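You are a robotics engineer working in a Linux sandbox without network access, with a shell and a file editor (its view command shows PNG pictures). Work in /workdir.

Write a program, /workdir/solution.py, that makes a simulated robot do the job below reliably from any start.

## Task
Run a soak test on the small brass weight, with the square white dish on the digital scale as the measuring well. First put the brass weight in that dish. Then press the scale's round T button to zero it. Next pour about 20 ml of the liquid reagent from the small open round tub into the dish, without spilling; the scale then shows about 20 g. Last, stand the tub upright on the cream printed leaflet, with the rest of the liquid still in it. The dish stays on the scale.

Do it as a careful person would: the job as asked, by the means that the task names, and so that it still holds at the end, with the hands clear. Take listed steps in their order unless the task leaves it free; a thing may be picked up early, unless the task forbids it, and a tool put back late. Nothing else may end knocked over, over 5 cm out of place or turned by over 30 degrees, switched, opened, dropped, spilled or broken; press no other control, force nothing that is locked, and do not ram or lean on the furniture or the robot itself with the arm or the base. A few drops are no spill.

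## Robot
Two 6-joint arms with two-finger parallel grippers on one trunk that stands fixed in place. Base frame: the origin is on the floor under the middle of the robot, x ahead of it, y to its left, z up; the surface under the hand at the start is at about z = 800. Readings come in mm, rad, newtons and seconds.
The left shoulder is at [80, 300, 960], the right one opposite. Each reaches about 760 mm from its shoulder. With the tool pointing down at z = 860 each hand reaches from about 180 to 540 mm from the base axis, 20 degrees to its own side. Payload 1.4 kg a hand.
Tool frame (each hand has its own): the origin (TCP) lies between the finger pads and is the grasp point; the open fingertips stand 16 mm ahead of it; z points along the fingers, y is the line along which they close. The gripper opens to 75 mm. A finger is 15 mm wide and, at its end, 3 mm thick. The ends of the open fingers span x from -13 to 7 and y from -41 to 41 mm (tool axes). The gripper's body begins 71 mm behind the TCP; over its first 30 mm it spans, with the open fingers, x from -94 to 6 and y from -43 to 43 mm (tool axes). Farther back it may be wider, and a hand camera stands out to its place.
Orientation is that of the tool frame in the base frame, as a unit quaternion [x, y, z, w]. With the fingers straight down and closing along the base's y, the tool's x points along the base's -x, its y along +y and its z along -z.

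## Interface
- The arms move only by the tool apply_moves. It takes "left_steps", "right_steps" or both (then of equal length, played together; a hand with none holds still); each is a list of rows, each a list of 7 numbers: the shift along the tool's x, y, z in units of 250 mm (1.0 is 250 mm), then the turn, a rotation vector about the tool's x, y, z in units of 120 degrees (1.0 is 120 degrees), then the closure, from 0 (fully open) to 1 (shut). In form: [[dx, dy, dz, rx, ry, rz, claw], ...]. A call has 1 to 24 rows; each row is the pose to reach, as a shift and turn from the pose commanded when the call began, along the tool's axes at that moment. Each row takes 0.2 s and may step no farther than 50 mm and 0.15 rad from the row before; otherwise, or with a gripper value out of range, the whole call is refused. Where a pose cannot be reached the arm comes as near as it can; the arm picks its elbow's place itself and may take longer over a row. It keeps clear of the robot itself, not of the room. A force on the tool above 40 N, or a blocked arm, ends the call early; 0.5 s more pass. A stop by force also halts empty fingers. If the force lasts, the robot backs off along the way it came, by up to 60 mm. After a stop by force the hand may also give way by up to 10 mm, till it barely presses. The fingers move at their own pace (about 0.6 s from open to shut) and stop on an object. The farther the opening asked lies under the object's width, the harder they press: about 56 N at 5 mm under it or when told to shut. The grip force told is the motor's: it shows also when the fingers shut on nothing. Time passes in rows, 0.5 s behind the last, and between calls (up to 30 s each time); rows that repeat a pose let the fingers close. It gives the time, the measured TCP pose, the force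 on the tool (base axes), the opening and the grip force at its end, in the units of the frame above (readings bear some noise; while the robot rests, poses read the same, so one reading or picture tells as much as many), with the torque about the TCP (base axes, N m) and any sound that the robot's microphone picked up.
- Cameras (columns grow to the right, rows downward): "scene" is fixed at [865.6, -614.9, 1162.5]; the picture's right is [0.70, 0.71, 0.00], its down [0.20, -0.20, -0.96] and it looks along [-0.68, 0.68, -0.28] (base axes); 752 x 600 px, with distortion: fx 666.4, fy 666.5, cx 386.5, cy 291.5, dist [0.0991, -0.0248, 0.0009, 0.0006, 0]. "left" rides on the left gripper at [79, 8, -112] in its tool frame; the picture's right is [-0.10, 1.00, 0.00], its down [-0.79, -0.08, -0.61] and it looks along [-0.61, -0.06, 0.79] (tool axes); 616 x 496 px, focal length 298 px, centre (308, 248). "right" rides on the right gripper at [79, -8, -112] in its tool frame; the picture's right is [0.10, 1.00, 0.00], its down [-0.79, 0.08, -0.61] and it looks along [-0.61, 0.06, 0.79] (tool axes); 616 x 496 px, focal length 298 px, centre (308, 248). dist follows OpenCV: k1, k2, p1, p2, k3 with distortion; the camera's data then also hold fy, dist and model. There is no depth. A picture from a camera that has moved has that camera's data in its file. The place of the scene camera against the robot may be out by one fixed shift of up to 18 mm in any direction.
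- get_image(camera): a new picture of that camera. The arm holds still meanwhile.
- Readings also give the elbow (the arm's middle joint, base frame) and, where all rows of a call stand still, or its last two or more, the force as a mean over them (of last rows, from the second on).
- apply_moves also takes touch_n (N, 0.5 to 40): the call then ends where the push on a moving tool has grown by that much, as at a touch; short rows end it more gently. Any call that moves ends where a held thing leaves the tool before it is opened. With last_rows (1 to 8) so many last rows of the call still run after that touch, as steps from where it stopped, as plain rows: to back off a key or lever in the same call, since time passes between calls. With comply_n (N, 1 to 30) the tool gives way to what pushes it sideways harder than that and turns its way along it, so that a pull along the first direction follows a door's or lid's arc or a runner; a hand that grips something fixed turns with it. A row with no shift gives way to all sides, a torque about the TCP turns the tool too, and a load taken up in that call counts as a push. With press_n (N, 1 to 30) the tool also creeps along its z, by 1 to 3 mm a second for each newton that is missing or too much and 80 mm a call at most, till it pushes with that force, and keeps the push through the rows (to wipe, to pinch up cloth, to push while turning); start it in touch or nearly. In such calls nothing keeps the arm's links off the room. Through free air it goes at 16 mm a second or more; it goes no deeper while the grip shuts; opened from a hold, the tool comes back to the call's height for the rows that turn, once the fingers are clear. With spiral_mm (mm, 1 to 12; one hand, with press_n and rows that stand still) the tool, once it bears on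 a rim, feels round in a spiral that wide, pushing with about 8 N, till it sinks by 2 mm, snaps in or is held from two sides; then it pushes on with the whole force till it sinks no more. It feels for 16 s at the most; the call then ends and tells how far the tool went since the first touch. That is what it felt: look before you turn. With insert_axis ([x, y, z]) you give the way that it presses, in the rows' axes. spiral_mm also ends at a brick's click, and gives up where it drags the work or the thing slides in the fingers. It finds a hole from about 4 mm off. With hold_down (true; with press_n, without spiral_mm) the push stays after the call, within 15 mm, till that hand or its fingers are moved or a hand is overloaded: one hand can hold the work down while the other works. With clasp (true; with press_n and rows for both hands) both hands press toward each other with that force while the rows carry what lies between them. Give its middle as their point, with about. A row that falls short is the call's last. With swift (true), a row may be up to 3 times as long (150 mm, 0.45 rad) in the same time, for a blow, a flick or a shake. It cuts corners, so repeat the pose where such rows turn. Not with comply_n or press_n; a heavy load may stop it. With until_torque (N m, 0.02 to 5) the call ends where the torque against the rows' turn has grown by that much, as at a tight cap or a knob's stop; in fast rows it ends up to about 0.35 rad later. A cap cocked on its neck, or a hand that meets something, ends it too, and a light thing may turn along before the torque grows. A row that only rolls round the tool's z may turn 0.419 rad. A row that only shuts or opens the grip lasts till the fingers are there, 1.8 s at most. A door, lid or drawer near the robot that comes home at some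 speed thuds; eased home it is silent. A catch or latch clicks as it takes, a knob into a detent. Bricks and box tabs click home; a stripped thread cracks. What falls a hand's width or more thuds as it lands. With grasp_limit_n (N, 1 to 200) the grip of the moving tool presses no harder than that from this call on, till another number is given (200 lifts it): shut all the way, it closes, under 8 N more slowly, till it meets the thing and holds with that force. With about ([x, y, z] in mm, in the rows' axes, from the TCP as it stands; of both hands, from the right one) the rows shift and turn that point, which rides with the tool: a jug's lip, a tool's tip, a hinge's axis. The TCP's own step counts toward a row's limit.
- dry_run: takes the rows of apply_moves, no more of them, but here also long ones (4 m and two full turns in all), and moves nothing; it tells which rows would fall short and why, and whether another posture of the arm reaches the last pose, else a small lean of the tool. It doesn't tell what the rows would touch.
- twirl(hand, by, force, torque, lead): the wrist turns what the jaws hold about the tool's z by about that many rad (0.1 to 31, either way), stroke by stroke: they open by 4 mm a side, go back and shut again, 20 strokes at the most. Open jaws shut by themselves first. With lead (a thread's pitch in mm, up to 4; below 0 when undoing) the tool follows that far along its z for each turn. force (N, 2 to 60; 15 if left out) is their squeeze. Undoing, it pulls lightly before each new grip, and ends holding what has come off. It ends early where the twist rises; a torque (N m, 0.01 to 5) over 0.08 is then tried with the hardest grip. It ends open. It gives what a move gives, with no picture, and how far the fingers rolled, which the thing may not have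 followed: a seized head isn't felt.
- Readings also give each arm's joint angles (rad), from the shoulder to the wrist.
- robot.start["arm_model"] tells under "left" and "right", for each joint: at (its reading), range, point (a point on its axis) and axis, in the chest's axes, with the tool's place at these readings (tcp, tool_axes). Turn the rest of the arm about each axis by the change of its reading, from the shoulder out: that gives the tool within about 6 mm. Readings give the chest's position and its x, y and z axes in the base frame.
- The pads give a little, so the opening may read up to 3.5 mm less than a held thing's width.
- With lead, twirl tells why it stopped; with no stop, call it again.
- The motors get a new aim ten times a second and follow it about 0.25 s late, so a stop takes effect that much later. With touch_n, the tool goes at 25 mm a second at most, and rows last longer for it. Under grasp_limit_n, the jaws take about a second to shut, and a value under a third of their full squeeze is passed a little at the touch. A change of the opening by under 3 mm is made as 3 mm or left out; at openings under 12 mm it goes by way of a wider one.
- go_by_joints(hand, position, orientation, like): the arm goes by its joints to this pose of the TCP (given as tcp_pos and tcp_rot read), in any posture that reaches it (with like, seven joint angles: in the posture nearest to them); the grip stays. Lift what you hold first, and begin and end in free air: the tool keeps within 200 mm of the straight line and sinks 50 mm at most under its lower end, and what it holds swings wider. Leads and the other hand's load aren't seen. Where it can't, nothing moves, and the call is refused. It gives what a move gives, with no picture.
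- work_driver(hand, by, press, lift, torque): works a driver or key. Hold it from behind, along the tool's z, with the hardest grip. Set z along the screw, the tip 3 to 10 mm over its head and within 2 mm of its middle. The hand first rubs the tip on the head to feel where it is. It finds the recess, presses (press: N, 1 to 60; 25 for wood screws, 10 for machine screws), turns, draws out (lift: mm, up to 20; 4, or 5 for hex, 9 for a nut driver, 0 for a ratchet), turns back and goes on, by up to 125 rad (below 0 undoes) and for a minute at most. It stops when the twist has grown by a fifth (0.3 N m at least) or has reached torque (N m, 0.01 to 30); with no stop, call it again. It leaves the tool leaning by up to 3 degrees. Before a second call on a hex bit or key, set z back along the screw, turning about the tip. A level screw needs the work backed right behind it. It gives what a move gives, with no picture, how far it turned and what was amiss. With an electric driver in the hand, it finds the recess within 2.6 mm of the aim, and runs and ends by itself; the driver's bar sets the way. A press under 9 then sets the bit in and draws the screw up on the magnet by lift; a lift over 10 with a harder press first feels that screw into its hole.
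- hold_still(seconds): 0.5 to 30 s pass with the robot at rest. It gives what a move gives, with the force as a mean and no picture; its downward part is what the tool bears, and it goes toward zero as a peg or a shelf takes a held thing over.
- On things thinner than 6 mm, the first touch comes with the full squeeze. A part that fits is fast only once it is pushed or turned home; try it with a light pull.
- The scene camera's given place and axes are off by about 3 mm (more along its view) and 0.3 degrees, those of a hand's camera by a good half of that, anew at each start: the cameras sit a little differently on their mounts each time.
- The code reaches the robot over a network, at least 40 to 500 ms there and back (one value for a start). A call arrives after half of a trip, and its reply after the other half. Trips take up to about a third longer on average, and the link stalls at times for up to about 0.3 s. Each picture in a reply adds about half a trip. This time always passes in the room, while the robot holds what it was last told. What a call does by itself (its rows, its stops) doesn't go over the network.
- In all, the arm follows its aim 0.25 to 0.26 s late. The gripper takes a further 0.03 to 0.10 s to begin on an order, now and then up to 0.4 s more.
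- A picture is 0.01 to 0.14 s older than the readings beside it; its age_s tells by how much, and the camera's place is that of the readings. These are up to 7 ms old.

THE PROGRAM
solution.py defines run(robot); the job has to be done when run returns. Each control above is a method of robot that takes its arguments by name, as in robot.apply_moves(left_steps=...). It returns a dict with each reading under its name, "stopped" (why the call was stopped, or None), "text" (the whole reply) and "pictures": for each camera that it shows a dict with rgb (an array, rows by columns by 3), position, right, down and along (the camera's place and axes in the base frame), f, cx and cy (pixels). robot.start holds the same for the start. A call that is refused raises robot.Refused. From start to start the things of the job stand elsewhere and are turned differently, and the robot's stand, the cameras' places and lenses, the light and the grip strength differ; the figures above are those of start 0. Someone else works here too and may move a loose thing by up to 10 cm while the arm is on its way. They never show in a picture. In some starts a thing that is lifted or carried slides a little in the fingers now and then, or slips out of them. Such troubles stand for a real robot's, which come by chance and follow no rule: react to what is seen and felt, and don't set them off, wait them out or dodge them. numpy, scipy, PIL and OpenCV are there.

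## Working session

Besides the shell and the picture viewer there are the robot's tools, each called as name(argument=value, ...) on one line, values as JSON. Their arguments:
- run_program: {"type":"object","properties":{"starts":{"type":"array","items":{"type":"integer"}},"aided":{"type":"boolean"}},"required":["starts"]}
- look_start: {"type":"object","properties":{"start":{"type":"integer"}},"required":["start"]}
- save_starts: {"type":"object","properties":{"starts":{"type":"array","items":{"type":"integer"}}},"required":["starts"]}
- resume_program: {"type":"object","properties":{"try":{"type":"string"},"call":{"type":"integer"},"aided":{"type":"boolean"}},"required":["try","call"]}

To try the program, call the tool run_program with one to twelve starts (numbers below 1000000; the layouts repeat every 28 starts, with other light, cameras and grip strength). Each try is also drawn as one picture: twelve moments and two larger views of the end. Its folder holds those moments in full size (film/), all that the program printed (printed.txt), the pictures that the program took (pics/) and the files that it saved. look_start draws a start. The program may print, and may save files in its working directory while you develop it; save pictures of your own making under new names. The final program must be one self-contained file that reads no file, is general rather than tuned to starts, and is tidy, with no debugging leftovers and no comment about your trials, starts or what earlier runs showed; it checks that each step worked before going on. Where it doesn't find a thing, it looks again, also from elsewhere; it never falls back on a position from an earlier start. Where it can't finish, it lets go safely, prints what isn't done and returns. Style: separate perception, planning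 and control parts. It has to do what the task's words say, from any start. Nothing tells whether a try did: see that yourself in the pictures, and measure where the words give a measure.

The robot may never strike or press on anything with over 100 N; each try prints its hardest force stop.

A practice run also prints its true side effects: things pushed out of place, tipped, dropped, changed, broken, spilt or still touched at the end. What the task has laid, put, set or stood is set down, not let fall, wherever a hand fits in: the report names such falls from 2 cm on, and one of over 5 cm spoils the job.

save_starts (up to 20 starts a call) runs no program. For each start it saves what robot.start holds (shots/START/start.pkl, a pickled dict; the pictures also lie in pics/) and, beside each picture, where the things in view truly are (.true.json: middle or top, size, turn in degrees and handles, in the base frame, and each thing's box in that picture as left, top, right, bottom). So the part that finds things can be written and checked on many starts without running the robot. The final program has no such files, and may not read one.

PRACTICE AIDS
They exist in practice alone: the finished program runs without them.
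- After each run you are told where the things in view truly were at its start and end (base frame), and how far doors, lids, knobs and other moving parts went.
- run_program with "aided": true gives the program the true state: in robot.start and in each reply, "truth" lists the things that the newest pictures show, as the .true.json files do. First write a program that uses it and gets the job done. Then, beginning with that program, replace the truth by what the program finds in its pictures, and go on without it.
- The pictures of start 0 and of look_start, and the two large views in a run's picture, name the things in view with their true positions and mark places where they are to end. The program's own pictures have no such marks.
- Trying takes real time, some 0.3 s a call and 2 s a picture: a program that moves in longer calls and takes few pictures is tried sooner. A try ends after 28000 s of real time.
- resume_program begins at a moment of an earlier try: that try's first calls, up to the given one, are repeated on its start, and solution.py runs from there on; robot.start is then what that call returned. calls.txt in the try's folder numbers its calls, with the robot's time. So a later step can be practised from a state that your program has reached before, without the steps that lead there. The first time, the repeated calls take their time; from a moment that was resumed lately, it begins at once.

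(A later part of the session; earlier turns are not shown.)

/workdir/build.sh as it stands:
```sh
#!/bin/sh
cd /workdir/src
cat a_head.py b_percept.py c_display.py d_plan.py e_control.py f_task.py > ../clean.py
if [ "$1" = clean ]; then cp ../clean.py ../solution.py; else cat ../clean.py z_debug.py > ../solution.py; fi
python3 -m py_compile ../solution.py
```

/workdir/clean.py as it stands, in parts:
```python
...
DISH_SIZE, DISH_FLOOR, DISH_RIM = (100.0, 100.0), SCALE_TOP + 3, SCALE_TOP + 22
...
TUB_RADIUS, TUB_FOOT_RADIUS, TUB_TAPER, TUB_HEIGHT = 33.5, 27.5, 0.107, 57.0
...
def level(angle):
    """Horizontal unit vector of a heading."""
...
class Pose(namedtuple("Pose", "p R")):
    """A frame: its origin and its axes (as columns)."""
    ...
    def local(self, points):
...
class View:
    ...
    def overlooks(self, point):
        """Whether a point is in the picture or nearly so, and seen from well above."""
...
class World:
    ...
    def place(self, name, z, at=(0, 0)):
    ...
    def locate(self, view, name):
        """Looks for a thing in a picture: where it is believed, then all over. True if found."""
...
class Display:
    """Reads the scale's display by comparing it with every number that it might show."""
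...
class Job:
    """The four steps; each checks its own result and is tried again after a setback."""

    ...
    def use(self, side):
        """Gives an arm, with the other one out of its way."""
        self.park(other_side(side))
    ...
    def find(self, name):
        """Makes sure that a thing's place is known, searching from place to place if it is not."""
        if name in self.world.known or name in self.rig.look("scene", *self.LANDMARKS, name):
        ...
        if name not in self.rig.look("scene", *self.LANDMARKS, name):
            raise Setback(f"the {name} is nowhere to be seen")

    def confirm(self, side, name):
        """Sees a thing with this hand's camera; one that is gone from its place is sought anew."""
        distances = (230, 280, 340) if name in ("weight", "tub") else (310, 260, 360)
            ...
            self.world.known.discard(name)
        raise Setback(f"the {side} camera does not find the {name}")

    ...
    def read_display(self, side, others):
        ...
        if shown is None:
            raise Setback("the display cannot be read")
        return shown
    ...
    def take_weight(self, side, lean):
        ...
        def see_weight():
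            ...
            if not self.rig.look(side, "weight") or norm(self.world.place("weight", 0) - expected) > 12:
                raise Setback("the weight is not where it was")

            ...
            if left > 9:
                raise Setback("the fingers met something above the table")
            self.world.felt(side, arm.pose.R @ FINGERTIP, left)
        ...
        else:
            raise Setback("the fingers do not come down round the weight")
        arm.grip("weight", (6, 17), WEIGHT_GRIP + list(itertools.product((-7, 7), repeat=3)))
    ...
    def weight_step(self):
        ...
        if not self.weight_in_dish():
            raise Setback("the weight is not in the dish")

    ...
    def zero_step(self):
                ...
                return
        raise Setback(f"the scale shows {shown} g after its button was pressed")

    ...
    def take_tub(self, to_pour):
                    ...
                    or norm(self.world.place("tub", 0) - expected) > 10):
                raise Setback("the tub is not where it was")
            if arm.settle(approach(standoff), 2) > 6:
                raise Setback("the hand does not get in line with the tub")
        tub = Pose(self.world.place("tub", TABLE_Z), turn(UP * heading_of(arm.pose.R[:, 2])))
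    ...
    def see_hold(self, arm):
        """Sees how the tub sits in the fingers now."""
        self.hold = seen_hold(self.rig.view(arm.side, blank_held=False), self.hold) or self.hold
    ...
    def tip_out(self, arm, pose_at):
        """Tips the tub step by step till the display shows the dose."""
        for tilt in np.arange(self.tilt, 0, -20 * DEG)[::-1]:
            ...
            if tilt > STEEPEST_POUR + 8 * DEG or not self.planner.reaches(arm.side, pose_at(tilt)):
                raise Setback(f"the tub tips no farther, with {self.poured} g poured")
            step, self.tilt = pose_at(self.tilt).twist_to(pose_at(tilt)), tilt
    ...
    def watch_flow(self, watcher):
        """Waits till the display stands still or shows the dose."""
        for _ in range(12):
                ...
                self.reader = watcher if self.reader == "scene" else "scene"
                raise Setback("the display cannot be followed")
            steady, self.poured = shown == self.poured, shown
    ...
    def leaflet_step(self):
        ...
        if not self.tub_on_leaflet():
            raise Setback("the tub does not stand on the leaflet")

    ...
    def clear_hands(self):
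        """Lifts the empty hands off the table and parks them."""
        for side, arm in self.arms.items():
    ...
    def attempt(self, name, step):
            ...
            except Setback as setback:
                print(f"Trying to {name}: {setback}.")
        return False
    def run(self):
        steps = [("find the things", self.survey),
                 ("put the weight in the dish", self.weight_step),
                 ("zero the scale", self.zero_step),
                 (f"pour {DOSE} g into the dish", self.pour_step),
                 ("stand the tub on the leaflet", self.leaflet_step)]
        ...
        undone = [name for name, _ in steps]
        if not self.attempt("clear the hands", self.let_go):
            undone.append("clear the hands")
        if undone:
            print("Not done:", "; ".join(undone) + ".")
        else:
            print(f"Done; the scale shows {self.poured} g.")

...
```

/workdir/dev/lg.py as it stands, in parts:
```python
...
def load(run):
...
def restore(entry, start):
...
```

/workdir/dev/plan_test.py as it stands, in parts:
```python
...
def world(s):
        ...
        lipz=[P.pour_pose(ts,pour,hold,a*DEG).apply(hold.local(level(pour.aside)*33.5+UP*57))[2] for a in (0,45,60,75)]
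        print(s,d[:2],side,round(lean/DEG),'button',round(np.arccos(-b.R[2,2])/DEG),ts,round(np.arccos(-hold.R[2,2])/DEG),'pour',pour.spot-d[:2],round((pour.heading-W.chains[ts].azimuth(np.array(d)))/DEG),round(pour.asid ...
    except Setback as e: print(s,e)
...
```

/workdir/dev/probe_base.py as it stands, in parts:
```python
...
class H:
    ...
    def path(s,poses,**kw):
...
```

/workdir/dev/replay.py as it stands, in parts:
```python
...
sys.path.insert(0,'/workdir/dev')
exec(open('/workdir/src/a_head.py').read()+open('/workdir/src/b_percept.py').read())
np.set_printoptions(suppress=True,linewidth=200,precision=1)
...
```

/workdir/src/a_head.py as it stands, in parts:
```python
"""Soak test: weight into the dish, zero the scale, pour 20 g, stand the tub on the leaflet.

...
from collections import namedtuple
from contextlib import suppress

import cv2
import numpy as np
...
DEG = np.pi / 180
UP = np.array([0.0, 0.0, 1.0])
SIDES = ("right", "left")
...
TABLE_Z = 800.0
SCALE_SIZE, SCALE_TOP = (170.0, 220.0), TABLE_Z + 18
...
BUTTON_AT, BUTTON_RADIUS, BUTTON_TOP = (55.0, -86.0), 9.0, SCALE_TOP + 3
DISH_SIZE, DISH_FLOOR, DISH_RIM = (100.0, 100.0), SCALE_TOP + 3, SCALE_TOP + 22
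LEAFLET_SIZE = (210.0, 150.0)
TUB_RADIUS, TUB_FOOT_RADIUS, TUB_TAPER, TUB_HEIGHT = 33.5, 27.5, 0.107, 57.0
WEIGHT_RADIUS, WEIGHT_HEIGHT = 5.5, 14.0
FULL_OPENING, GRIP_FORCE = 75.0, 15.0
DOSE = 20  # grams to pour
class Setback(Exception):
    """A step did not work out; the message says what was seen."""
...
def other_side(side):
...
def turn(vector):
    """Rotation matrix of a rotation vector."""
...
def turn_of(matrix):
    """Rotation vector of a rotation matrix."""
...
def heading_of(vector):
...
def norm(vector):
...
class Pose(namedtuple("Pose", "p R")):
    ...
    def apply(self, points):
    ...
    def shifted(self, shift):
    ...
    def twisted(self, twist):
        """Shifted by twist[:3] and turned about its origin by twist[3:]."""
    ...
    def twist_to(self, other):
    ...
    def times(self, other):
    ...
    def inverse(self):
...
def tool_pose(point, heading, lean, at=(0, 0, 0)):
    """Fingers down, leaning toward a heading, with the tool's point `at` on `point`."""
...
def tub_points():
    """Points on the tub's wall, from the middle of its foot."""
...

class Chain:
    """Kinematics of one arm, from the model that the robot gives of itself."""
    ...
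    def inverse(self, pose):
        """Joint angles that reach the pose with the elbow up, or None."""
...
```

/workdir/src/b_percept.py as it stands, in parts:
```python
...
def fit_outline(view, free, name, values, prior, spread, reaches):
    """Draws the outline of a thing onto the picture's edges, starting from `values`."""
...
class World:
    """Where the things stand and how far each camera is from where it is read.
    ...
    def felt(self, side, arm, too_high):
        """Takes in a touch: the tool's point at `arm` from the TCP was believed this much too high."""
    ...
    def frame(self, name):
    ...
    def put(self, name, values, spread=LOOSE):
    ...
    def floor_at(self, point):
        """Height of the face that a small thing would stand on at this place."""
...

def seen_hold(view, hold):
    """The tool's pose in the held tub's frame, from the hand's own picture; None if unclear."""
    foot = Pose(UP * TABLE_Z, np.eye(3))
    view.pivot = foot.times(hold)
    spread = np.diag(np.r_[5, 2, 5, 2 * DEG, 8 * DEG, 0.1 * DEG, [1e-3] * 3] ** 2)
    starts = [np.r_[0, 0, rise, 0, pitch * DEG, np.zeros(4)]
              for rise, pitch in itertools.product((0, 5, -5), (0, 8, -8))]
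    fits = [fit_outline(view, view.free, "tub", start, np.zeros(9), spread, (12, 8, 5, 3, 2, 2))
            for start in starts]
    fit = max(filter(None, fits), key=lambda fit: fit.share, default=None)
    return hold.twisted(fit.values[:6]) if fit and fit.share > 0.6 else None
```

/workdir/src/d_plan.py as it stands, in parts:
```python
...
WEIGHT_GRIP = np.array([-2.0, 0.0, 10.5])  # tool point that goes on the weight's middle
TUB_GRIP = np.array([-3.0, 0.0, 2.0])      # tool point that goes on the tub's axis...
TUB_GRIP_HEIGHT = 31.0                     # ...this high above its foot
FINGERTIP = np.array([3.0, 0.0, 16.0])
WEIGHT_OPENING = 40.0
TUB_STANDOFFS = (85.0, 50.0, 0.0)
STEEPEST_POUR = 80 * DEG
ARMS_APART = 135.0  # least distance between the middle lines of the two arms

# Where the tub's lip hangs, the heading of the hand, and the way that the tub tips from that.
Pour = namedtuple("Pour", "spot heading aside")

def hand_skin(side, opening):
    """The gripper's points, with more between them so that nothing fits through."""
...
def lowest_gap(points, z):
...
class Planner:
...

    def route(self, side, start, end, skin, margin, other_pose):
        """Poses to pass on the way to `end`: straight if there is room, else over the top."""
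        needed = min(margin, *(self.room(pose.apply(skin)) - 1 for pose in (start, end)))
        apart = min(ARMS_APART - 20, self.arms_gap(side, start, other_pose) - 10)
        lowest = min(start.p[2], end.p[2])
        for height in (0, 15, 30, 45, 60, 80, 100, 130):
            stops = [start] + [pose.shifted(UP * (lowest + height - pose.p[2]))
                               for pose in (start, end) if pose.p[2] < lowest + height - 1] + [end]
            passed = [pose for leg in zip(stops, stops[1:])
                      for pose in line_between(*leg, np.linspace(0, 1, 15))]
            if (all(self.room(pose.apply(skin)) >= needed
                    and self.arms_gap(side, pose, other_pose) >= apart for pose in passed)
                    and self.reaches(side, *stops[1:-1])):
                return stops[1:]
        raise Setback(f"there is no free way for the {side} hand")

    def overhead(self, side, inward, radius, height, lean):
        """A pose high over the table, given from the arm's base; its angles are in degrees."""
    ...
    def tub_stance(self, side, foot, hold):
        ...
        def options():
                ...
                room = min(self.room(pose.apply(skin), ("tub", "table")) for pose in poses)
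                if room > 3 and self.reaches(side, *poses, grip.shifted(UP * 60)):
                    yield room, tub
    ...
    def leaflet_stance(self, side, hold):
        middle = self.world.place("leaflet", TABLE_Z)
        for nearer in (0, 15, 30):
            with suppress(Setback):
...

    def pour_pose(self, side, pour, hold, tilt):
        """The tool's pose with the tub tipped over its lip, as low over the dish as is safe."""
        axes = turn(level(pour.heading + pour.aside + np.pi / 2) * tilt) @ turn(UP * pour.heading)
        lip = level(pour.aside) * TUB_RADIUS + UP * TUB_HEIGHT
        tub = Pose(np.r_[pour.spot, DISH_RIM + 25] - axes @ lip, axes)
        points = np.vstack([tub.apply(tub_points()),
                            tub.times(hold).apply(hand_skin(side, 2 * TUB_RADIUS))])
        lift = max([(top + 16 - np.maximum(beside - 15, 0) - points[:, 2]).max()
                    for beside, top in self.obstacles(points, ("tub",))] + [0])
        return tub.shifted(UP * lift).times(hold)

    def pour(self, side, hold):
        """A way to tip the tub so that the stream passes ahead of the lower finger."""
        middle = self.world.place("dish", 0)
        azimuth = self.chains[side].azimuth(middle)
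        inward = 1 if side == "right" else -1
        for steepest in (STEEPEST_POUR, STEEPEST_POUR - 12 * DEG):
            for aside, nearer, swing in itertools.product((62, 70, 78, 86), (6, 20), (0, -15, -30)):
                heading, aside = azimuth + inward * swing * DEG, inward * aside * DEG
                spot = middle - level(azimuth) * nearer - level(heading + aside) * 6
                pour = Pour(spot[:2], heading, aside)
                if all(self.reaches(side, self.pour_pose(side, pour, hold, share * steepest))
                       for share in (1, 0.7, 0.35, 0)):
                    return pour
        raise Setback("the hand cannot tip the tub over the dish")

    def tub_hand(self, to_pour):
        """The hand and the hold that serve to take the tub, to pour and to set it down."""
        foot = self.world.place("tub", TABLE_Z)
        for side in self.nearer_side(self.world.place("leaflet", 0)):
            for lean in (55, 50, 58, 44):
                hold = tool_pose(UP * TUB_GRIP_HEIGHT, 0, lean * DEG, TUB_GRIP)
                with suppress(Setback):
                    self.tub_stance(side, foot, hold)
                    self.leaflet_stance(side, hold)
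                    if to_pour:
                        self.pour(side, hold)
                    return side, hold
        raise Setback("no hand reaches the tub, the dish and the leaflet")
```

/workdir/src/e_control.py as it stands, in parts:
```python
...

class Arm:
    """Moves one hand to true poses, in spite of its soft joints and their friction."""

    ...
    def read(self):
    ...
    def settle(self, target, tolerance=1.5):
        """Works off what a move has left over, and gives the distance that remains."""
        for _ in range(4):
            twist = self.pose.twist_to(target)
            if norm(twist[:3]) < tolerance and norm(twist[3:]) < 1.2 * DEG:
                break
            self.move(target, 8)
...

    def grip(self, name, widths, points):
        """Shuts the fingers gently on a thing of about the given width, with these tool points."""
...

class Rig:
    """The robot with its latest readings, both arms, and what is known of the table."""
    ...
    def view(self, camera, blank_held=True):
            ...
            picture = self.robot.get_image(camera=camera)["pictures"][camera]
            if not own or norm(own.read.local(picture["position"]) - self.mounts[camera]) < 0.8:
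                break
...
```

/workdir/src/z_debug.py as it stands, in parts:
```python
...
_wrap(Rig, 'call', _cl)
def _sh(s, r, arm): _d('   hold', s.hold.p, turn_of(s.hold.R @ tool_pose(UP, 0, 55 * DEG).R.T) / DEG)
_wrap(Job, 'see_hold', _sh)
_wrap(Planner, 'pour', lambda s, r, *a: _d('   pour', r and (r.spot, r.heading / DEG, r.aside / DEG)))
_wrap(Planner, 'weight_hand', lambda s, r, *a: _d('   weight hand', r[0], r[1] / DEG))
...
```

```bash
cd /workdir && cat > /tmp/t.py <<'E'
import sys,time; sys.path.insert(0,'/workdir/dev')
from lg import *
log,start=load('011_start132')
for i in (18,19,20):
    w,v,rd=restore(log[i],start)
    for n in ('scale','leaflet','tub'):
        t=time.time(); r=w.locate(v,n); print(i,n,r,'%.2f'%(time.time()-t), v.overlooks(w.place(n,818)))
E
python3 /tmp/t.py; sed -n 58,90p runs/011_start132/calls.txt | tr '\n' ';'
```

```text
18 scale True 0.13 False
18 leaflet False 0.02 False
18 tub True 0.15 True
19 scale False 0.11 False
19 leaflet False 0.02 False
19 tub True 0.15 False
20 scale False 0.11 False
20 leaflet False 0.02 False
20 tub True 0.08 False
58 102.0 s get_image;59 103.5 s hold_still;60 103.8 s get_image;61 105.3 s hold_still;62 105.7 s get_image;63 107.2 s hold_still;64 107.6 s get_image;65 109.1 s hold_still;66 110.7 s apply_moves;67 113.5 s apply_moves;68 113.8 s get_image;69 115.3 s hold_still;70 115.7 s get_image;71 117.2 s hold_still;72 117.5 s get_image;73 119.0 s hold_still;74 119.3 s get_image;75 120.8 s hold_still;76 122.4 s apply_moves;77 124.6 s apply_moves;78 124.9 s get_image;79 126.4 s hold_still;80 126.7 s get_image;81 128.2 s hold_still;82 128.6 s get_image;83 130.1 s hold_still;84 130.4 s get_image;85 131.9 s hold_still;86 134.8 s apply_moves;87 135.1 s get_image;88 136.7 s hold_still;89 137.0 s get_image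;90 138.5 s hold_still;
```

```bash
cd /workdir && cat > /tmp/t.py <<'E'
import sys,time; sys.path.insert(0,'/workdir/dev')
from lg import *
for r in ('011_start132','011_start129','010_start118'):
    log,start=load(r)
    for cam in S.SIDES:
        M=np.array([e[7][0] for e in log if e[0]=='view' and e[1]==cam]); print(r,cam,len(M),M.mean(0),M.std(0),abs(M-M.mean(0)).max(0))
print([k for k in log[0][2]]); print(log[3][2]['left_tcp_rot'],log[3][2]['left_tcp_pos'])
for s in range(12):
    st=pickle.load(open('/workdir/shots/%d/start.pkl'%s,'rb'))
    print([S.Pose(np.array(st[c+'_tcp_pos']),S.Rotation.from_quat(st[c+'_tcp_rot']).as_matrix()).local(st['pictures'][c]['position']) for c in S.SIDES])
E
python3 /tmp/t.py
```

```text
011_start132 right 54 [  78.68   -7.59 -112.3 ] [0.23 0.19 0.19] [0.63 0.44 0.45]
011_start132 left 16 [  78.12    7.26 -111.84] [0.18 0.29 0.24] [0.34 0.89 0.54]
011_start129 right 17 [  78.92   -7.38 -112.44] [0.18 0.18 0.18] [0.26 0.32 0.27]
011_start129 left 3 [  78.12    7.86 -112.17] [0.1  0.29 0.22] [0.13 0.39 0.3 ]
010_start118 right 57 [  78.72   -7.72 -112.29] [0.2  0.26 0.16] [0.61 0.62 0.45]
010_start118 left 29 [  78.71    6.96 -112.3 ] [0.19 0.2  0.2 ] [0.5  0.45 0.43]
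['stopped', 'clock', 'left_tcp_pos', 'left_tcp_rot', 'left_force', 'left_ft_torque', 'left_width', 'left_finger_force', 'left_joint angles', 'left_elbow', 'right_tcp_pos', 'right_tcp_rot', 'right_force', 'right_ft_torque', 'right_width', 'right_finger_force', 'right_joint angles', 'right_elbow', 'chest position', 'chest axes', 'arm_model']
[0.155, 0.969, -0.031, 0.19] [334.0, 210.0, 1086.8]
[array([  79.4 ,   -7.53, -112.99]), array([  77.92,    8.58, -112.84])]
[array([  78.62,   -8.21, -112.5 ]), array([  79.74,    8.62, -112.93])]
[array([  79.44,   -7.74, -112.41]), array([  78.11,    8.19, -112.52])]
[array([  78.72,   -7.86, -112.48]), array([  78.28,    6.75, -112.73])]
[array([  79.19,   -7.52, -112.72]), array([  78.06,    6.47, -112.69])]
[array([  79.09,   -7.64, -112.33]), array([  78.09,    7.7 , -112.49])]
[array([  78.59,   -7.58, -112.38]), array([  78.37,    7.09, -112.96])]
[array([  78.64,   -7.33, -112.47]), array([  78.33,    6.84, -112.97])]
[array([  78.6 ,   -7.92, -112.25]), array([  79.88,    6.77, -112.42])]
[array([  78.48,   -8.07, -112.34]), array([  79.85,    7.3 , -112.52])]
[array([  79.  ,   -8.22, -112.52]), array([  79.53,    8.37, -112.53])]
[array([  79.22,   -7.12, -112.76]), array([  77.75,    7.9 , -112.75])]
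```

```bash
cd /workdir && python3 - <<'E'
def sub(path, old, new, count=1):
    s=open(path).read(); assert old in s, (path, old); open(path,'w').write(s.replace(old,new,count))
def between(path, a, b, new):
    s=open(path).read(); i=s.index(a); j=s.index(b,i) if b else len(s); open(path,'w').write(s[:i]+new+s[j:])
A='src/a_head.py'; B='src/b_percept.py'; D='src/d_plan.py'; E='src/e_control.py'
sub(A,'FULL_OPENING, GRIP_FORCE = 75.0, 15.0','FULL_OPENING, GRIP_FORCE = 75.0, 25.0')
sub(A,'from contextlib import suppress\n','from contextlib import suppress\nfrom functools import partial\n')
sub(A,'''class Chain:''','''def weight_points():
    """Corners of a box round the weight, from the middle of its foot."""
    sides = (-WEIGHT_RADIUS, WEIGHT_RADIUS)
    return np.array(list(itertools.product(sides, sides, (0, WEIGHT_HEIGHT))))


class Chain:''')
between(B,'def seen_hold(',None,'''def seen_hold(view, hold):
    """The tool's pose in the held tub's frame, from the hand's own picture; None if unclear."""
    view.pivot = Pose(UP * TABLE_Z, np.eye(3)).times(hold)
    spread = np.diag(np.r_[10, 2, 10, 3 * DEG, 12 * DEG, 0.1 * DEG, [1e-3] * 3] ** 2)
    best = None
    for pitch, ahead, rise in itertools.product((0, 12, -12), (0, -10, 10), (0, 8, 16, 24, -8)):
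        start = np.r_[ahead, 0, rise, 0, pitch * DEG, np.zeros(4)]
        fit = fit_outline(view, view.free, "tub", start, np.zeros(9), spread, (12, 8, 5, 3, 2, 2))
        if fit and fit.seen > 0.4 and fit.share > (best.share if best else 0.6):
            best = fit
            if fit.share > 0.8:
                break
    return best and hold.twisted(best.values[:6])


''')
between(D,'    def route(','    def overhead(','''    def route(self, side, start, end, skin, margin, other_pose):
        """Poses to pass on the way to `end`: straight if there is room, else up, across and down."""
        apart = min(ARMS_APART - 20, self.arms_gap(side, start, other_pose) - 10)
        if norm((end.p - start.p)[:2]) < 8:
            margin = min(margin, *(self.room(pose.apply(skin)) - 2 for pose in (start, end)))
        for height in min(start.p[2], end.p[2]) + np.array([0, 10, 20, 30, 45, 60, 80, 100, 130]):
            first, last = (pose.shifted(UP * max(height - pose.p[2], 0)) for pose in (start, end))
            stops = [stop for stop, pose in ((first, start), (last, end)) if stop.p[2] > pose.p[2] + 1]
            if (all(self.room(pose.apply(skin)) >= margin
                    and self.arms_gap(side, pose, other_pose) >= apart
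                    for pose in line_between(first, last, np.linspace(0, 1, 20)))
                    and self.reaches(side, *stops)):
                return stops + [end]
        raise Setback(f"there is no free way for the {side} hand")

''')
sub(D,'for nearer in (0, 15, 30):','for nearer in (0, 10, 20, 30, 40):')
sub(D,'''self.reaches(side, *poses, grip.shifted(UP * 60))''','''self.reaches(side, *poses, grip.shifted(UP * 50))''')
sub(D,'''        lift = max([(top + 16 - np.maximum(beside - 15, 0) - points[:, 2]).max()
''','''        gap = np.interp(tilt, (20 * DEG, 45 * DEG), (CARRY_GAP + 2, 16))
        lift = max([(top + gap - np.maximum(beside - gap, 0) - points[:, 2]).max()
''')
sub(D,'STEEPEST_POUR = 80 * DEG\n','STEEPEST_POUR = 80 * DEG\nCARRY_GAP = 26.0    # room under a carried tub, so that it touches nothing if it slides\n')
sub(D,'''        middle = self.world.place("dish", 0)
        azimuth = self.chains[side].azimuth(middle)
        inward''','''        if norm(hold.apply(TUB_GRIP) - UP * TUB_GRIP_HEIGHT) > 10:
            raise Setback("the tub has slid too far in the fingers to pour from")
        middle = self.world.place("dish", 0)
        azimuth = self.chains[side].azimuth(middle)
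        inward''')
between(D,'    def tub_hand(',None,'''    def tub_hand(self, to_pour):
        """The hand and the hold for the tub; if possible one that reaches all with some to spare."""
        foot = self.world.place("tub", TABLE_Z)
        uses = [[self.leaflet_stance, self.pour], [self.pour]] if to_pour else [[self.leaflet_stance]]
        sides = self.nearer_side(self.world.place("leaflet", 0))
        for spare, plans, side, lean in itertools.product((9, 0), uses, sides, (55, 50, 44)):
            hold = tool_pose(UP * TUB_GRIP_HEIGHT, 0, lean * DEG, TUB_GRIP)
            with suppress(Setback):
                self.tub_stance(side, foot, hold)
                for plan in plans:
                    plan(side, hold.shifted([spare, 0, 0]))
                return side, hold
        raise Setback("no hand can take the tub and go on with it")


''')
sub(E,'''class Arm:
''','''class Held(namedtuple("Held", "name width shape home hold")):
    """A thing in the fingers, and their opening on it.

    `shape` is points on it in the frame of its foot, `home` is that frame where the thing
    was taken, and `hold` is the tool's pose in that frame.
    """

    @property
    def points(self):
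        return self.hold.local(self.shape)


class Arm:
''')
sub(E,'''        """Works off what a move has left over, and gives the distance that remains."""
        for _ in range(4):
            twist = self.pose.twist_to(target)
            if norm(twist[:3]) < tolerance and norm(twist[3:]) < 1.2 * DEG:
''','''        """Works off what a move has left over, sideways above all; gives the distance that remains."""
        for _ in range(4):
            twist = self.pose.twist_to(target)
            if norm(twist[:3] * [1, 1, 0.4]) < tolerance and norm(twist[3:]) < 1.5 * DEG:
''')
between(E,'    def grip(','class Rig:','''    def grip(self, name, widths, shape, foot):
        """Shuts the fingers on a thing that stands at `foot`, and checks its width."""
        self.opening = 0.0
        self.send([self.aim], grasp_limit_n=GRIP_FORCE)
        self.rig.wait(0.5)
        if not widths[0] < self.width < widths[1]:
            raise Setback(f"the {name} is not in the fingers, which read {self.width} mm")
        home = Pose(foot, turn(UP * heading_of(self.pose.R[:, 2])))
        self.held = Held(name, self.width, shape, home, home.inverse().times(self.pose))
        self.rig.world.known.discard(name)

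    def set_down(self, floor, doubt=12.0):
        """Lowers what the hand holds onto the face below it, lets go and draws back."""
        held = self.held
        if self.lower_onto(lowest_gap(self.pose.apply(self.skin), floor)) > doubt:
            raise Setback(f"the {held.name} has met something on its way down")
        self.rig.world.put(held.name, np.r_[self.pose.times(held.hold.inverse()).p[:2], 0])
        self.held = None
        self.set_opening(min(held.width + 18, FULL_OPENING))
        self.move(self.pose.shifted(-self.pose.R[:, 2] * max(held.width + 20, 45)), 8)


''')
sub(E,'self.mounts[camera]) < 0.8','self.mounts[camera]) < 1.6')
E
cat > src/f_task.py <<'E'
# ----------------------------------------------------------------------------- task

class Job:
    """The four steps; each checks its own result and is tried again after a setback."""

    TRIES = 12
    LANDMARKS = ("scale", "dish", "leaflet", "tub")

    def __init__(self, robot):
        self.rig = Rig(robot)
        self.world, self.planner, self.arms = self.rig.world, self.rig.planner, self.rig.arms
        self.display = Display()
        self.lookouts_failed = 0  # how often the display was lost from sight while pouring
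        self.tilt = 0.0           # how far the tub has been tipped so far
        self.poured = 0

    # -- sharing the room between the arms

    @property
    def carrier(self):
        return next((arm for arm in self.arms.values() if arm.held), None)

    def park(self, side):
        arm, rest = self.arms[side], self.planner.rest(side)
        if not arm.held and norm(arm.pose.p - rest.p) > 40:
            arm.travel(rest)

    def use(self, side):
        """Gives an arm, with the other one out of its way."""
        self.park(other_side(side))
        return self.arms[side]

    # -- finding and reading

    def survey(self):
        self.rig.look("scene", *World.THINGS)
        for arm in self.arms.values():
            arm.move(arm.pose.shifted(UP * max(TABLE_Z + 150 - arm.pose.p[2], 0)))
        for side in SIDES:
            self.arms[side].travel(self.planner.surveys(side)[0])
            self.rig.look(side, "leaflet", *World.THINGS)
        for name in World.THINGS:
            self.find(name)

    def sees(self, camera, name):
        """Looks for a thing, after the landmarks that tell where the camera truly is."""
        return name in self.rig.look(camera, *dict.fromkeys((*self.LANDMARKS, name)))

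    def find(self, name):
        """Makes sure that a thing's place is known, searching from place to place if it is not."""
        if name in self.world.known or self.sees("scene", name):
            return
        for side in SIDES:
            if not self.arms[side].held:
                for pose in self.planner.surveys(side):
                    with suppress(Setback):
                        self.use(side).travel(pose)
                        if self.sees(side, name):
                            return
                self.park(side)
        if not self.sees("scene", name):
            raise Setback(f"the {name} is nowhere to be seen")

    def confirm(self, side, name):
        """Sees a thing with this hand's camera; one that is gone from its place is sought anew."""
        distances = (230, 280, 340) if name in ("weight", "tub") else (310, 260, 360)
        for _ in range(2):
            self.find(name)
            for swings in ((0, 20, -20), (30, -30)):
                poses = self.planner.viewpoints(side, self.world.place(name, SCALE_TOP), distances,
                                                (55, 45, 65, 36, 74), swings)
                for pose in itertools.islice(poses, 1):
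                    self.use(side).travel(pose)
                    if self.sees(side, name):
                        return
            self.world.known.discard(name)
        raise Setback(f"the {side} camera does not find the {name}")

    def check_below(self, name, cameras):
        """Makes sure, by any of these cameras, that the goal of a carried thing is still there."""
        if not any(name in self.rig.look(camera, *dict.fromkeys(("scale", name))) for camera in cameras):
            self.world.known.discard(name)
            raise Setback(f"the {name} is not under the hand")

    def lookouts(self, side, others):
        """Cameras that may see the scale, in turn: the scene's, and this hand's from several places.

        `others` are the poses that the other hand has or will have meanwhile.
        """
        places = [None, *itertools.islice(self.planner.display_viewpoints(side, others), 5)]
        first = self.lookouts_failed % len(places)
        for pose in places[first:] + places[:first]:
            if pose:
                self.arms[side].travel(pose)
            else:
                self.park(side)
            yield side if pose else "scene"

    def grams(self, camera):
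        """What the display shows to a camera; None if it is hidden or unclear."""
        view = self.rig.view(camera)
        self.world.locate(view, "scale")
        return self.display.read(view, self.world.frame("scale"))

    def read_display(self, cameras):
        """What the display shows, and the first of these cameras that can read it."""
        for camera in cameras:
            shown = self.grams(camera)
            if shown is not None:
                return shown, camera
        raise Setback("the display cannot be read")

    # -- the weight

    def weight_in_dish(self):
        return self.world.floor_at(self.world.place("weight", 0)) == DISH_FLOOR

    def take_weight(self, side, lean):
        arm = self.use(side)
        arm.set_opening(WEIGHT_OPENING)

        def hover(height):
            return self.planner.weight_pick(side, lean).shifted(UP * height)

        def see_weight():
            expected = self.world.place("weight", 0)
            if not self.rig.look(side, "weight") or norm(self.world.place("weight", 0) - expected) > 12:
                raise Setback("the weight is not where it was")

        for height in (45, 14):
            arm.travel(hover(height), margin=12)
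            see_weight()
        floor = self.world.floor_at(self.world.place("weight", 0))
        for _ in range(3):
            arm.settle(hover(10))
            left = arm.lower_onto(lowest_gap(arm.pose.apply(arm.skin), floor), 8)
            if left > 9:
                raise Setback("the fingers met something above the table")
            self.world.felt(side, arm.pose.R @ FINGERTIP, left)
            see_weight()
            if norm((self.world.place("weight", 0) - arm.pose.apply(WEIGHT_GRIP))[:2]) < 3.5:
                break
        else:
            raise Setback("the fingers do not come down round the weight")
        arm.grip("weight", (6, 17), weight_points(), self.world.place("weight", floor))
        arm.move(arm.pose.shifted(UP * 22), 6)

    def weight_step(self):
        if not self.carrier:
            self.find("weight")
            side = self.planner.nearer_side(self.world.place("weight", 0))[0]
            self.confirm(side, "dish")
            self.confirm(side, "weight")
            if self.weight_in_dish():
                return
            self.take_weight(*self.planner.weight_hand())
        arm = self.carrier
        lean = np.arccos(-arm.held.hold.R[2, 2])

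        def hover(height):
            return self.planner.weight_drop(arm.side, lean).shifted(UP * height)

        self.find("dish")
        arm.travel(hover(36), 15, margin=12)
        self.check_below("dish", (arm.side, "scene"))
        arm.settle(hover(36), 4)
        arm.move(hover(12), 6)
        arm.set_down(DISH_FLOOR)
        self.confirm(arm.side, "weight")
        if not self.weight_in_dish():
            raise Setback("the weight is not in the dish")

    # -- the button

    def zero_step(self):
        self.find("scale")
        side = self.planner.nearer_side(self.world.place("scale", 0, BUTTON_AT))[0]
        arm, other = self.use(side), self.arms[other_side(side)]
        arm.set_opening(0.0)
        for overtravel in (15, 22, 30):
            self.confirm(side, "scale")
            for height in (45, 14):
                arm.travel(self.planner.button_press(side).shifted(UP * height), margin=12)
                self.rig.look(side, "scale", "dish")
            arm.settle(self.planner.button_press(side).shifted(UP * 12), 2)
            arm.lower_onto(arm.pose.apply(FINGERTIP)[2] - BUTTON_TOP, overtravel)
            arm.move(arm.pose.shifted(UP * 40))
            shown, _ = self.read_display(self.lookouts(side, [other.pose]))
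            if shown == 0:
                return
        raise Setback(f"the scale shows {shown} g after its button was pressed")

    # -- the tub

    def take_tub(self, to_pour):
        for name in ("tub", "leaflet", "dish"):
            self.find(name)
        side, hold = self.planner.tub_hand(to_pour)
        if to_pour:
            self.confirm(side, "dish")
        self.confirm(side, "tub")
        side, hold = self.planner.tub_hand(to_pour)
        arm = self.use(side)
        arm.set_opening(FULL_OPENING)

        def approach(standoff):
            grip = self.planner.tub_stance(side, self.world.place("tub", TABLE_Z), hold).times(hold)
            return grip.shifted(-grip.R[:, 2] * standoff)

        for standoff in TUB_STANDOFFS:
            if standoff == TUB_STANDOFFS[0]:
                arm.travel(approach(standoff))
            else:
                arm.move(approach(standoff), 7)
            expected = self.world.place("tub", 0)
            if ("tub" not in self.rig.look(side, "scale", "leaflet", "tub")
                    or norm(self.world.place("tub", 0) - expected) > 10):
                raise Setback("the tub is not where it was")
            if arm.settle(approach(standoff)) > 6:
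                raise Setback("the hand does not get in line with the tub")
        arm.grip("tub", (58, 69), tub_points(), self.world.place("tub", TABLE_Z))
        arm.move(arm.pose.shifted(UP * 36), 4)

    def see_hold(self, arm):
        """Sees how the tub sits in the fingers now."""
        hold = seen_hold(self.rig.view(arm.side, blank_held=False), arm.held.hold)
        if not hold:
            raise Setback("the tub cannot be made out in the fingers")
        arm.held = arm.held._replace(hold=hold)
        return hold

    def bring_to_dish(self, arm):
        """Holds the tub ready over the dish, and gives the tool's pose for any tilt."""
        hold = self.see_hold(arm)
        pose_at = partial(self.planner.pour_pose, arm.side, self.planner.pour(arm.side, hold), hold)
        arm.travel(pose_at(0), 8, CARRY_GAP)
        return pose_at

    def pour_step(self):
        if not self.carrier:
            self.take_tub(to_pour=True)
        self.find("dish")
        arm = self.use(self.carrier.side)
        pose_at = self.bring_to_dish(arm)
        lookouts = partial(self.lookouts, other_side(arm.side), [pose_at(tilt) for tilt in (0, 0.6, 1.2)])
        self.check_below("dish", itertools.chain([arm.side], lookouts()))
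        shown, reader = self.read_display(lookouts())
        if shown and not self.tilt:
            raise Setback(f"the scale shows {shown} g before anything is poured")
        self.poured, self.tilt = shown, max(self.tilt - 8 * DEG, 0)
        pose_at = self.bring_to_dish(arm)
        arm.settle(pose_at(0), 4)
        try:
            self.tip_out(arm, pose_at, reader)
        finally:
            for tilt in np.arange(self.tilt - 20 * DEG, -20 * DEG, -20 * DEG):
                arm.move(pose_at(max(tilt, 0)), 20)
        self.rig.wait(1.0)
        self.poured, _ = self.read_display([reader])
        if self.poured < DOSE - 2:
            raise Setback(f"only {self.poured} g are in the dish")

    def tip_out(self, arm, pose_at, reader):
        """Tips the tub step by step till the display shows the dose."""
        hold = arm.held.hold
        for tilt in np.arange(self.tilt, 0, -20 * DEG)[::-1]:
            arm.move(pose_at(tilt), 8)
        while self.poured < DOSE:
            slide = hold.twist_to(self.see_hold(arm))
            if norm(slide[:3]) > 6 or norm(slide[3:]) > 8 * DEG:
                raise Setback("the tub has slid in the fingers")
            tilt = self.tilt + next_tilt_step(self.tilt, self.poured)
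            if tilt > STEEPEST_POUR + 8 * DEG or not self.planner.reaches(arm.side, pose_at(tilt)):
                raise Setback(f"the tub tips no farther, with {self.poured} g poured")
            step, self.tilt = pose_at(self.tilt).twist_to(pose_at(tilt)), tilt
            if self.poured:
                arm.steer(arm.aim.twisted(step), 5)  # uncorrected, so that no joint turns back
            else:
                arm.move(pose_at(tilt), 8)
            self.watch_flow(reader)

    def watch_flow(self, reader):
        """Waits till the display stands still or shows the dose."""
        for _ in range(12):
            self.rig.wait(1.5 if self.poured else 0.5)
            shown = self.grams(reader)
            if shown is None or not self.poured - 1 <= shown <= self.poured + 20:
                self.lookouts_failed += 1
                raise Setback("the display cannot be followed")
            steady, self.poured = shown == self.poured, shown
            if steady or shown >= DOSE:
                return

    def tub_on_leaflet(self):
        off = self.world.frame("leaflet").local(self.world.place("tub", 0))[:2]
        return (abs(off) + TUB_FOOT_RADIUS < np.divide(LEAFLET_SIZE, 2)).all()

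    def leaflet_step(self):
        if not self.carrier:
            self.take_tub(to_pour=False)
        self.find("leaflet")
        arm = self.use(self.carrier.side)

        def hover(height):
            hold = self.see_hold(arm)
            return self.planner.leaflet_stance(arm.side, hold).shifted(UP * height).times(hold)

        arm.travel(hover(45), 8, CARRY_GAP)
        self.check_below("leaflet", (arm.side, "scene"))
        arm.travel(hover(30), 8, CARRY_GAP)
        arm.settle(hover(12), 4)
        arm.set_down(TABLE_Z)
        self.confirm(arm.side, "tub")
        if not self.tub_on_leaflet():
            raise Setback("the tub does not stand on the leaflet")

    # -- the whole

    def clear_hands(self):
        """Lifts the empty hands off the table and parks them."""
        for side, arm in self.arms.items():
            if not arm.held and arm.pose.p[2] < TABLE_Z + 110:
                if arm.opening == 0 and arm.width > 3:
                    arm.set_opening(min(arm.width + 20, FULL_OPENING))
                arm.move(arm.pose.shifted(UP * 70), 10, slack=np.inf)
            self.park(side)

    def put_back(self):
        """Sets what is still held down where it was taken."""
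        arm = self.carrier
        if arm:
            home = arm.held.home
            arm.travel(home.shifted(UP * 30).times(arm.held.hold), 8, CARRY_GAP)
            arm.set_down(home.p[2], doubt=np.inf)

    def let_go(self):
        self.put_back()
        self.clear_hands()

    def attempt(self, name, step):
        """Tries a step till it works; after the same setback twice, with a fresh grip."""
        setbacks = []
        while len(setbacks) < self.TRIES:
            try:
                if setbacks:
                    self.clear_hands()
                if len(setbacks) > 1 and setbacks[-1] == setbacks[-2]:
                    self.put_back()
                step()
                return True
            except Setback as setback:
                setbacks.append(str(setback))
                print(f"Trying to {name}: {setback}.")
        return False

    def run(self):
        steps = [("find the things", self.survey),
                 ("put the weight in the dish", self.weight_step),
                 ("zero the scale", self.zero_step),
                 (f"pour {DOSE} g into the dish", self.pour_step),
                 ("stand the tub on the leaflet", self.leaflet_step)]
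        while steps and self.attempt(*steps[0]):
            steps.pop(0)
        undone = [name for name, _ in steps]
        if not self.attempt("clear the hands", self.let_go):
            undone.append("clear the hands")
        if undone:
            print("Not done:", "; ".join(undone) + ".")
        else:
            print(f"Done; the scale shows {self.poured} g.")


def run(robot):
    Job(robot).run()
E
python3 - <<'E'
def sub(path, old, new, count=1):
    s=open(path).read(); assert old in s, (path, old); open(path,'w').write(s.replace(old,new,count))
sub('/workdir/src/z_debug.py',"_d('   hold', s.hold.p, turn_of(s.hold.R @ tool_pose(UP, 0, 55 * DEG).R.T) / DEG)","_d('   hold', r.p, turn_of(r.R @ tool_pose(UP, 0, 55 * DEG).R.T) / DEG, '%.2f' % _J.get('share', 0))\n_fo = fit_outline\ndef fit_outline(*a):\n    r = _fo(*a); _J['share'] = r.share if r else 0; return r")
E
./build.sh; python3 dev/plan_test.py
```

```text
0 [470.0, -150.0] right 15 button 15 left 55 pour [-11.  20.] 0 -62 [925. 892. 878. 869.] leaf [0. 0.] 8 gap 175 1.1s
1 [570.0, -150.0] right 20 button 25 left 55 pour [-2.  9.] 0 -78 [925. 892. 879. 873.] leaf [0. 0.] 8 gap 207 1.7s
2 [470.0, -100.0] right 15 button 15 left 55 pour [-3. 10.] 0 -62 [925. 892. 879. 869.] leaf [0. 0.] 8 gap 207 1.0s
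3 [520.0, -150.0] right 15 button 15 left 55 pour [-2. 10.] 0 -70 [925. 892. 879. 870.] leaf [0. 0.] 8 gap 182 1.2s
4 [570.0, 0.0] right 35 button 30 left 55 pour [-5.  9.] 0 -62 [925. 892. 879. 869.] leaf [0. 0.] 5 gap 284 1.6s
5 [520.0, -150.0] right 15 button 15 left 55 pour [-2. 10.] 0 -70 [925. 892. 879. 870.] leaf [0. 0.] 8 gap 182 1.1s
6 [570.0, -150.0] right 20 button 25 left 55 pour [-2.  9.] 0 -78 [925. 892. 879. 873.] leaf [0. 0.] 8 gap 207 1.6s
7 [520.0, -150.0] right 15 button 15 left 55 pour [-2. 10.] 0 -70 [925. 892. 879. 870.] leaf [0. 0.] 8 gap 182 1.3s
8 [520.0, -50.0] right 20 button 20 left 55 pour [-4. 10.] 0 -62 [925. 892. 879. 869.] leaf [0. 0.] 7 gap 239 1.3s
9 [520.0, -50.0] right 20 button 20 left 55 pour [-4. 10.] 0 -62 [925. 892. 879. 869.] leaf [0. 0.] 7 gap 239 1.0s
10 [470.0, -200.0] right 15 button 15 left 55 pour [-10.  21.] 0 -70 [925. 892. 879. 870.] leaf [0. 0.] 9 gap 151 1.4s
11 [520.0, -150.0] right 15 button 15 left 55 pour [-2. 10.] 0 -70 [925. 892. 879. 870.] leaf [0. 0.] 8 gap 182 1.5s
12 [570.0, -150.0] right 20 button 25 left 55 pour [-2.  9.] 0 -78 [925. 892. 879. 873.] leaf [0. 0.] 8 gap 207 1.5s
13 [470.0, -200.0] right 15 button 15 left 55 pour [-10.  21.] 0 -70 [925. 892. 879. 870.] leaf [0. 0.] 9 gap 151 1.3s
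14 [520.0, -150.0] right 15 button 15 left 55 pour [-2. 10.] 0 -70 [925. 892. 879. 870.] leaf [0. 0.] 8 gap 182 1.1s
15 [520.0, -200.0] right 15 button 15 left 55 pour [-1.  9.] 0 -78 [925. 892. 879. 876.] leaf [0. 0.] 9 gap 171 1.2s
16 [520.0, -150.0] right 15 button 15 left 55 pour [-2. 10.] 0 -70 [925. 892. 879. 870.] leaf [0. 0.] 8 gap 182 1.1s
17 [570.0, -200.0] right 20 button 25 right 55 pour [-8. -7.] 0 62 [925. 892. 879. 869.] leaf [-26. -14.] 0 gap 437 5.7s
18 [520.0, -150.0] right 15 button 15 left 55 pour [-2. 10.] 0 -70 [925. 892. 879. 870.] leaf [0. 0.] 8 gap 182 1.2s
19 [520.0, -100.0] right 15 button 15 left 55 pour [-14.  19.] 0 -62 [925. 892. 878. 869.] leaf [0. 0.] 8 gap 208 1.1s
20 [470.0, -200.0] right 15 button 15 left 55 pour [-10.  21.] 0 -70 [925. 892. 879. 870.] leaf [0. 0.] 9 gap 151 1.3s
21 [520.0, -150.0] right 15 button 15 left 55 pour [-2. 10.] 0 -70 [925. 892. 879. 870.] leaf [0. 0.] 8 gap 182 1.2s
22 [520.0, -200.0] right 15 button 15 left 55 pour [-1.  9.] 0 -78 [925. 892. 879. 876.] leaf [0. 0.] 9 gap 171 1.5s
23 [520.0, -150.0] right 15 button 15 left 55 pour [-2. 10.] 0 -70 [925. 892. 879. 870.] leaf [0. 0.] 8 gap 182 1.1s
24 [520.0, -150.0] right 15 button 15 left 55 pour [-2. 10.] 0 -70 [925. 892. 879. 870.] leaf [0. 0.] 8 gap 182 1.0s
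25 [520.0, -150.0] right 15 button 15 left 55 pour [-2. 10.] 0 -70 [925. 892. 879. 870.] leaf [0. 0.] 8 gap 182 1.1s
26 [520.0, -150.0] right 15 button 15 left 55 pour [-2. 10.] 0 -70 [925. 892. 879. 870.] leaf [0. 0.] 8 gap 182 1.0s
27 [520.0, -50.0] right 20 button 20 left 55 pour [-4. 10.] 0 -62 [925. 892. 879. 869.] leaf [0. 0.] 7 gap 239 1.0s
[True, True, True, True, True, True, True, True, True, True, True, True, True, True] 416.2646336867079
```

```bash
cd /workdir && cat > /tmp/t.py <<'E'
import sys; sys.path.insert(0,'/workdir/dev')
from plan_test import *
np.set_printoptions(precision=2)
W,P,d=world(17); side='left'
hold=tool_pose(UP*31,0,55*DEG,TUB_GRIP); middle=W.place('dish',0); az=W.chains[side].azimuth(middle)
ch=W.chains[side]
for aside in (62,70,78,86):
  for swing in (30,15,0,-15,-30):
    row=[]
    for tilt in (0,25,45,60,70,80):
        ok=None
        for nearer in range(-20,80,5):
            h=az-swing*DEG; a=-aside*DEG; pour=Pour((middle-level(az)*nearer-level(h+a)*6)[:2],h,a)
            j=P.joints_for(side,P.pour_pose(side,pour,hold,tilt*DEG))
            if j is not None: ok=nearer; break
        row.append(ok)
    print(aside,swing,row,j)
E
python3 /tmp/t.py
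```

```text
62 30 [60, 55, 50, 40, 35, 35] [ 0.91  1.24  0.7   0.25  2.17 -1.33]
62 15 [30, 45, 55, 60, 65, 70] [ 0.95  1.24  0.66  0.47  2.41 -1.06]
62 0 [10, 50, 70, None, None, None] None
62 -15 [5, 60, None, None, None, None] None
62 -30 [15, None, None, None, None, None] None
70 30 [65, 50, 30, 20, 10, 5] [ 0.88  1.32  0.64  0.05  2.05 -1.41]
70 15 [35, 40, 40, 35, 35, 35] [ 0.93  1.29  0.66  0.16  2.33 -1.23]
70 0 [15, 40, 55, 65, 75, None] None
70 -15 [10, 55, None, None, None, None] None
70 -30 [20, None, None, None, None, None] None
78 30 [70, 45, 20, 0, -5, -15] [ 0.86  1.36  0.62 -0.12  1.91 -1.45]
78 15 [40, 35, 20, 15, 10, 10] [ 0.91  1.32  0.68 -0.09  2.21 -1.34]
78 0 [20, 35, 35, 40, 40, 40] [ 0.96  1.34  0.63  0.07  2.5  -1.16]
78 -15 [15, 45, 65, None, None, None] None
78 -30 [20, 70, None, None, None, None] None
86 30 [75, 40, 10, -10, -20, -20] [ 0.83  1.33  0.74 -0.34  1.76 -1.44]
86 15 [45, 25, 10, 0, -5, -10] [ 0.89  1.37  0.65 -0.27  2.08 -1.38]
86 0 [25, 25, 20, 20, 20, 20] [ 0.94  1.34  0.71 -0.24  2.39 -1.3 ]
86 -15 [20, 40, 45, 50, 55, 55] [ 0.98  1.35  0.69 -0.11  2.68 -1.14]
86 -30 [25, 65, None, None, None, None] None
```

```bash
cd /workdir && python3 - <<'E'
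def sub(path, old, new, count=1):
    s=open(path).read(); assert old in s, (path, old); open(path,'w').write(s.replace(old,new,count))
def between(path, a, b, new):
    s=open(path).read(); i=s.index(a); j=s.index(b,i) if b else len(s); open(path,'w').write(s[:i]+new+s[j:])
D='src/d_plan.py'
sub(D,'''# Where the tub's lip hangs, the heading of the hand, and the way that the tub tips from that.
Pour = namedtuple("Pour", "spot heading aside")''','''# Where the tub's lip hangs, the hand's heading, how far that swings while the tub is tipped,
# and to which side of the heading it is tipped.
Pour = namedtuple("Pour", "spot heading swing aside")''')
between(D,'    def pour_pose(','    def tub_hand(','''    def pour_pose(self, side, pour, hold, tilt):
        """The tool's pose with the tub tipped over its lip, as low over the dish as is safe."""
        ready = min(tilt / (38 * DEG), 1)
        heading = pour.heading + pour.swing * ready
        spot = pour.spot - level(pour.heading) * 30 * (1 - ready)
        axes = turn(level(heading + pour.aside + np.pi / 2) * tilt) @ turn(UP * heading)
        lip = level(pour.aside) * TUB_RADIUS + UP * TUB_HEIGHT
        tub = Pose(spot - axes @ lip, axes)
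        points = np.vstack([tub.apply(tub_points()),
                            tub.times(hold).apply(hand_skin(side, 2 * TUB_RADIUS))])
        gap = np.interp(ready, (0.5, 1), (CARRY_GAP + 2, 16))
        lift = max([(top + gap - np.maximum(beside - gap, 0) - points[:, 2]).max()
                    for beside, top in self.obstacles(points, ("tub",))] + [0])
        return tub.shifted(UP * lift).times(hold)

    def pour(self, side, hold):
        """A way to tip the tub so that the stream passes ahead of the lower finger."""
        if norm(hold.apply(TUB_GRIP) - UP * TUB_GRIP_HEIGHT) > 10:
            raise Setback("the tub has slid too far in the fingers to pour from")
        dish = self.world.frame("dish")
        heading = self.chains[side].azimuth(dish.p)
        inward = DEG if side == "right" else -DEG
        for aside, nearer, swing in itertools.product((62, 70, 78, 86), (5, 16, 27), (15, 30, 0)):
            spot = dish.p - level(heading) * nearer - level(heading + inward * (swing + aside)) * 5
            spot = dish.apply(np.clip(dish.local(spot), -22, 22)) + UP * (DISH_RIM + 25)
            pour = Pour(spot, heading, inward * swing, inward * aside)
            if all(self.reaches(side, self.pour_pose(side, pour, hold, share * STEEPEST_POUR))
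                   for share in (0.5, 1, 0.75, 0.25, 0)):
                return pour
        raise Setback("the hand cannot tip the tub over the dish")

''')
sub('dev/plan_test.py',"pour.spot-d[:2],round((pour.heading-W.chains[ts].azimuth(np.array(d)))/DEG)","pour.spot[:2]-d[:2],round(pour.swing/DEG)")
sub('src/z_debug.py',"pour.heading" if False else "r.heading / DEG","r.swing / DEG")
E
./build.sh; python3 dev/plan_test.py | awk '!s[$2 $3]++'
```

```text
0 [470.0, -150.0] right 15 button 15 left 55 pour [-1.  8.] -15 -62 [925. 892. 879. 869.] leaf [0. 0.] 10 gap 192 0.9s
1 [570.0, -150.0] right 20 button 25 left 55 pour [-9. 14.] -30 -62 [925. 892. 879. 869.] leaf [0. 0.] 11 gap 249 1.0s
2 [470.0, -100.0] right 15 button 15 left 55 pour [-1.  8.] -15 -62 [925. 892. 879. 869.] leaf [0. 0.] 10 gap 233 0.6s
3 [520.0, -150.0] right 15 button 15 left 55 pour [-1.  8.] -15 -62 [925. 892. 879. 869.] leaf [0. 0.] 10 gap 203 0.5s
4 [570.0, 0.0] right 35 button 30 left 55 pour [-3.  7.] -15 -62 [925. 892. 879. 869.] leaf [0. 0.] 8 gap 319 0.9s
8 [520.0, -50.0] right 20 button 20 left 55 pour [-2.  8.] -15 -62 [925. 892. 879. 869.] leaf [0. 0.] 10 gap 280 0.6s
10 [470.0, -200.0] right 15 button 15 left 55 pour [-0.  8.] -15 -62 [925. 892. 879. 869.] leaf [0. 0.] 9 gap 152 0.6s
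15 [520.0, -200.0] right 15 button 15 left 55 pour [-7. 15.] -30 -62 [925. 892. 879. 869.] leaf [0. 0.] 11 gap 196 0.5s
17 [570.0, -200.0] right 20 button 25 left 55 pour [-16.  22.] -15 -78 [925. 892. 879. 873.] leaf [0. 0.] 12 gap 219 1.9s
19 [520.0, -100.0] right 15 button 15 left 55 pour [-1.  8.] -15 -62 [925. 892. 879. 869.] leaf [0. 0.] 10 gap 241 0.5s
[True, True, True, True, True, True, True, True, True, True, True, True, True, True] 416.2646336867079
```

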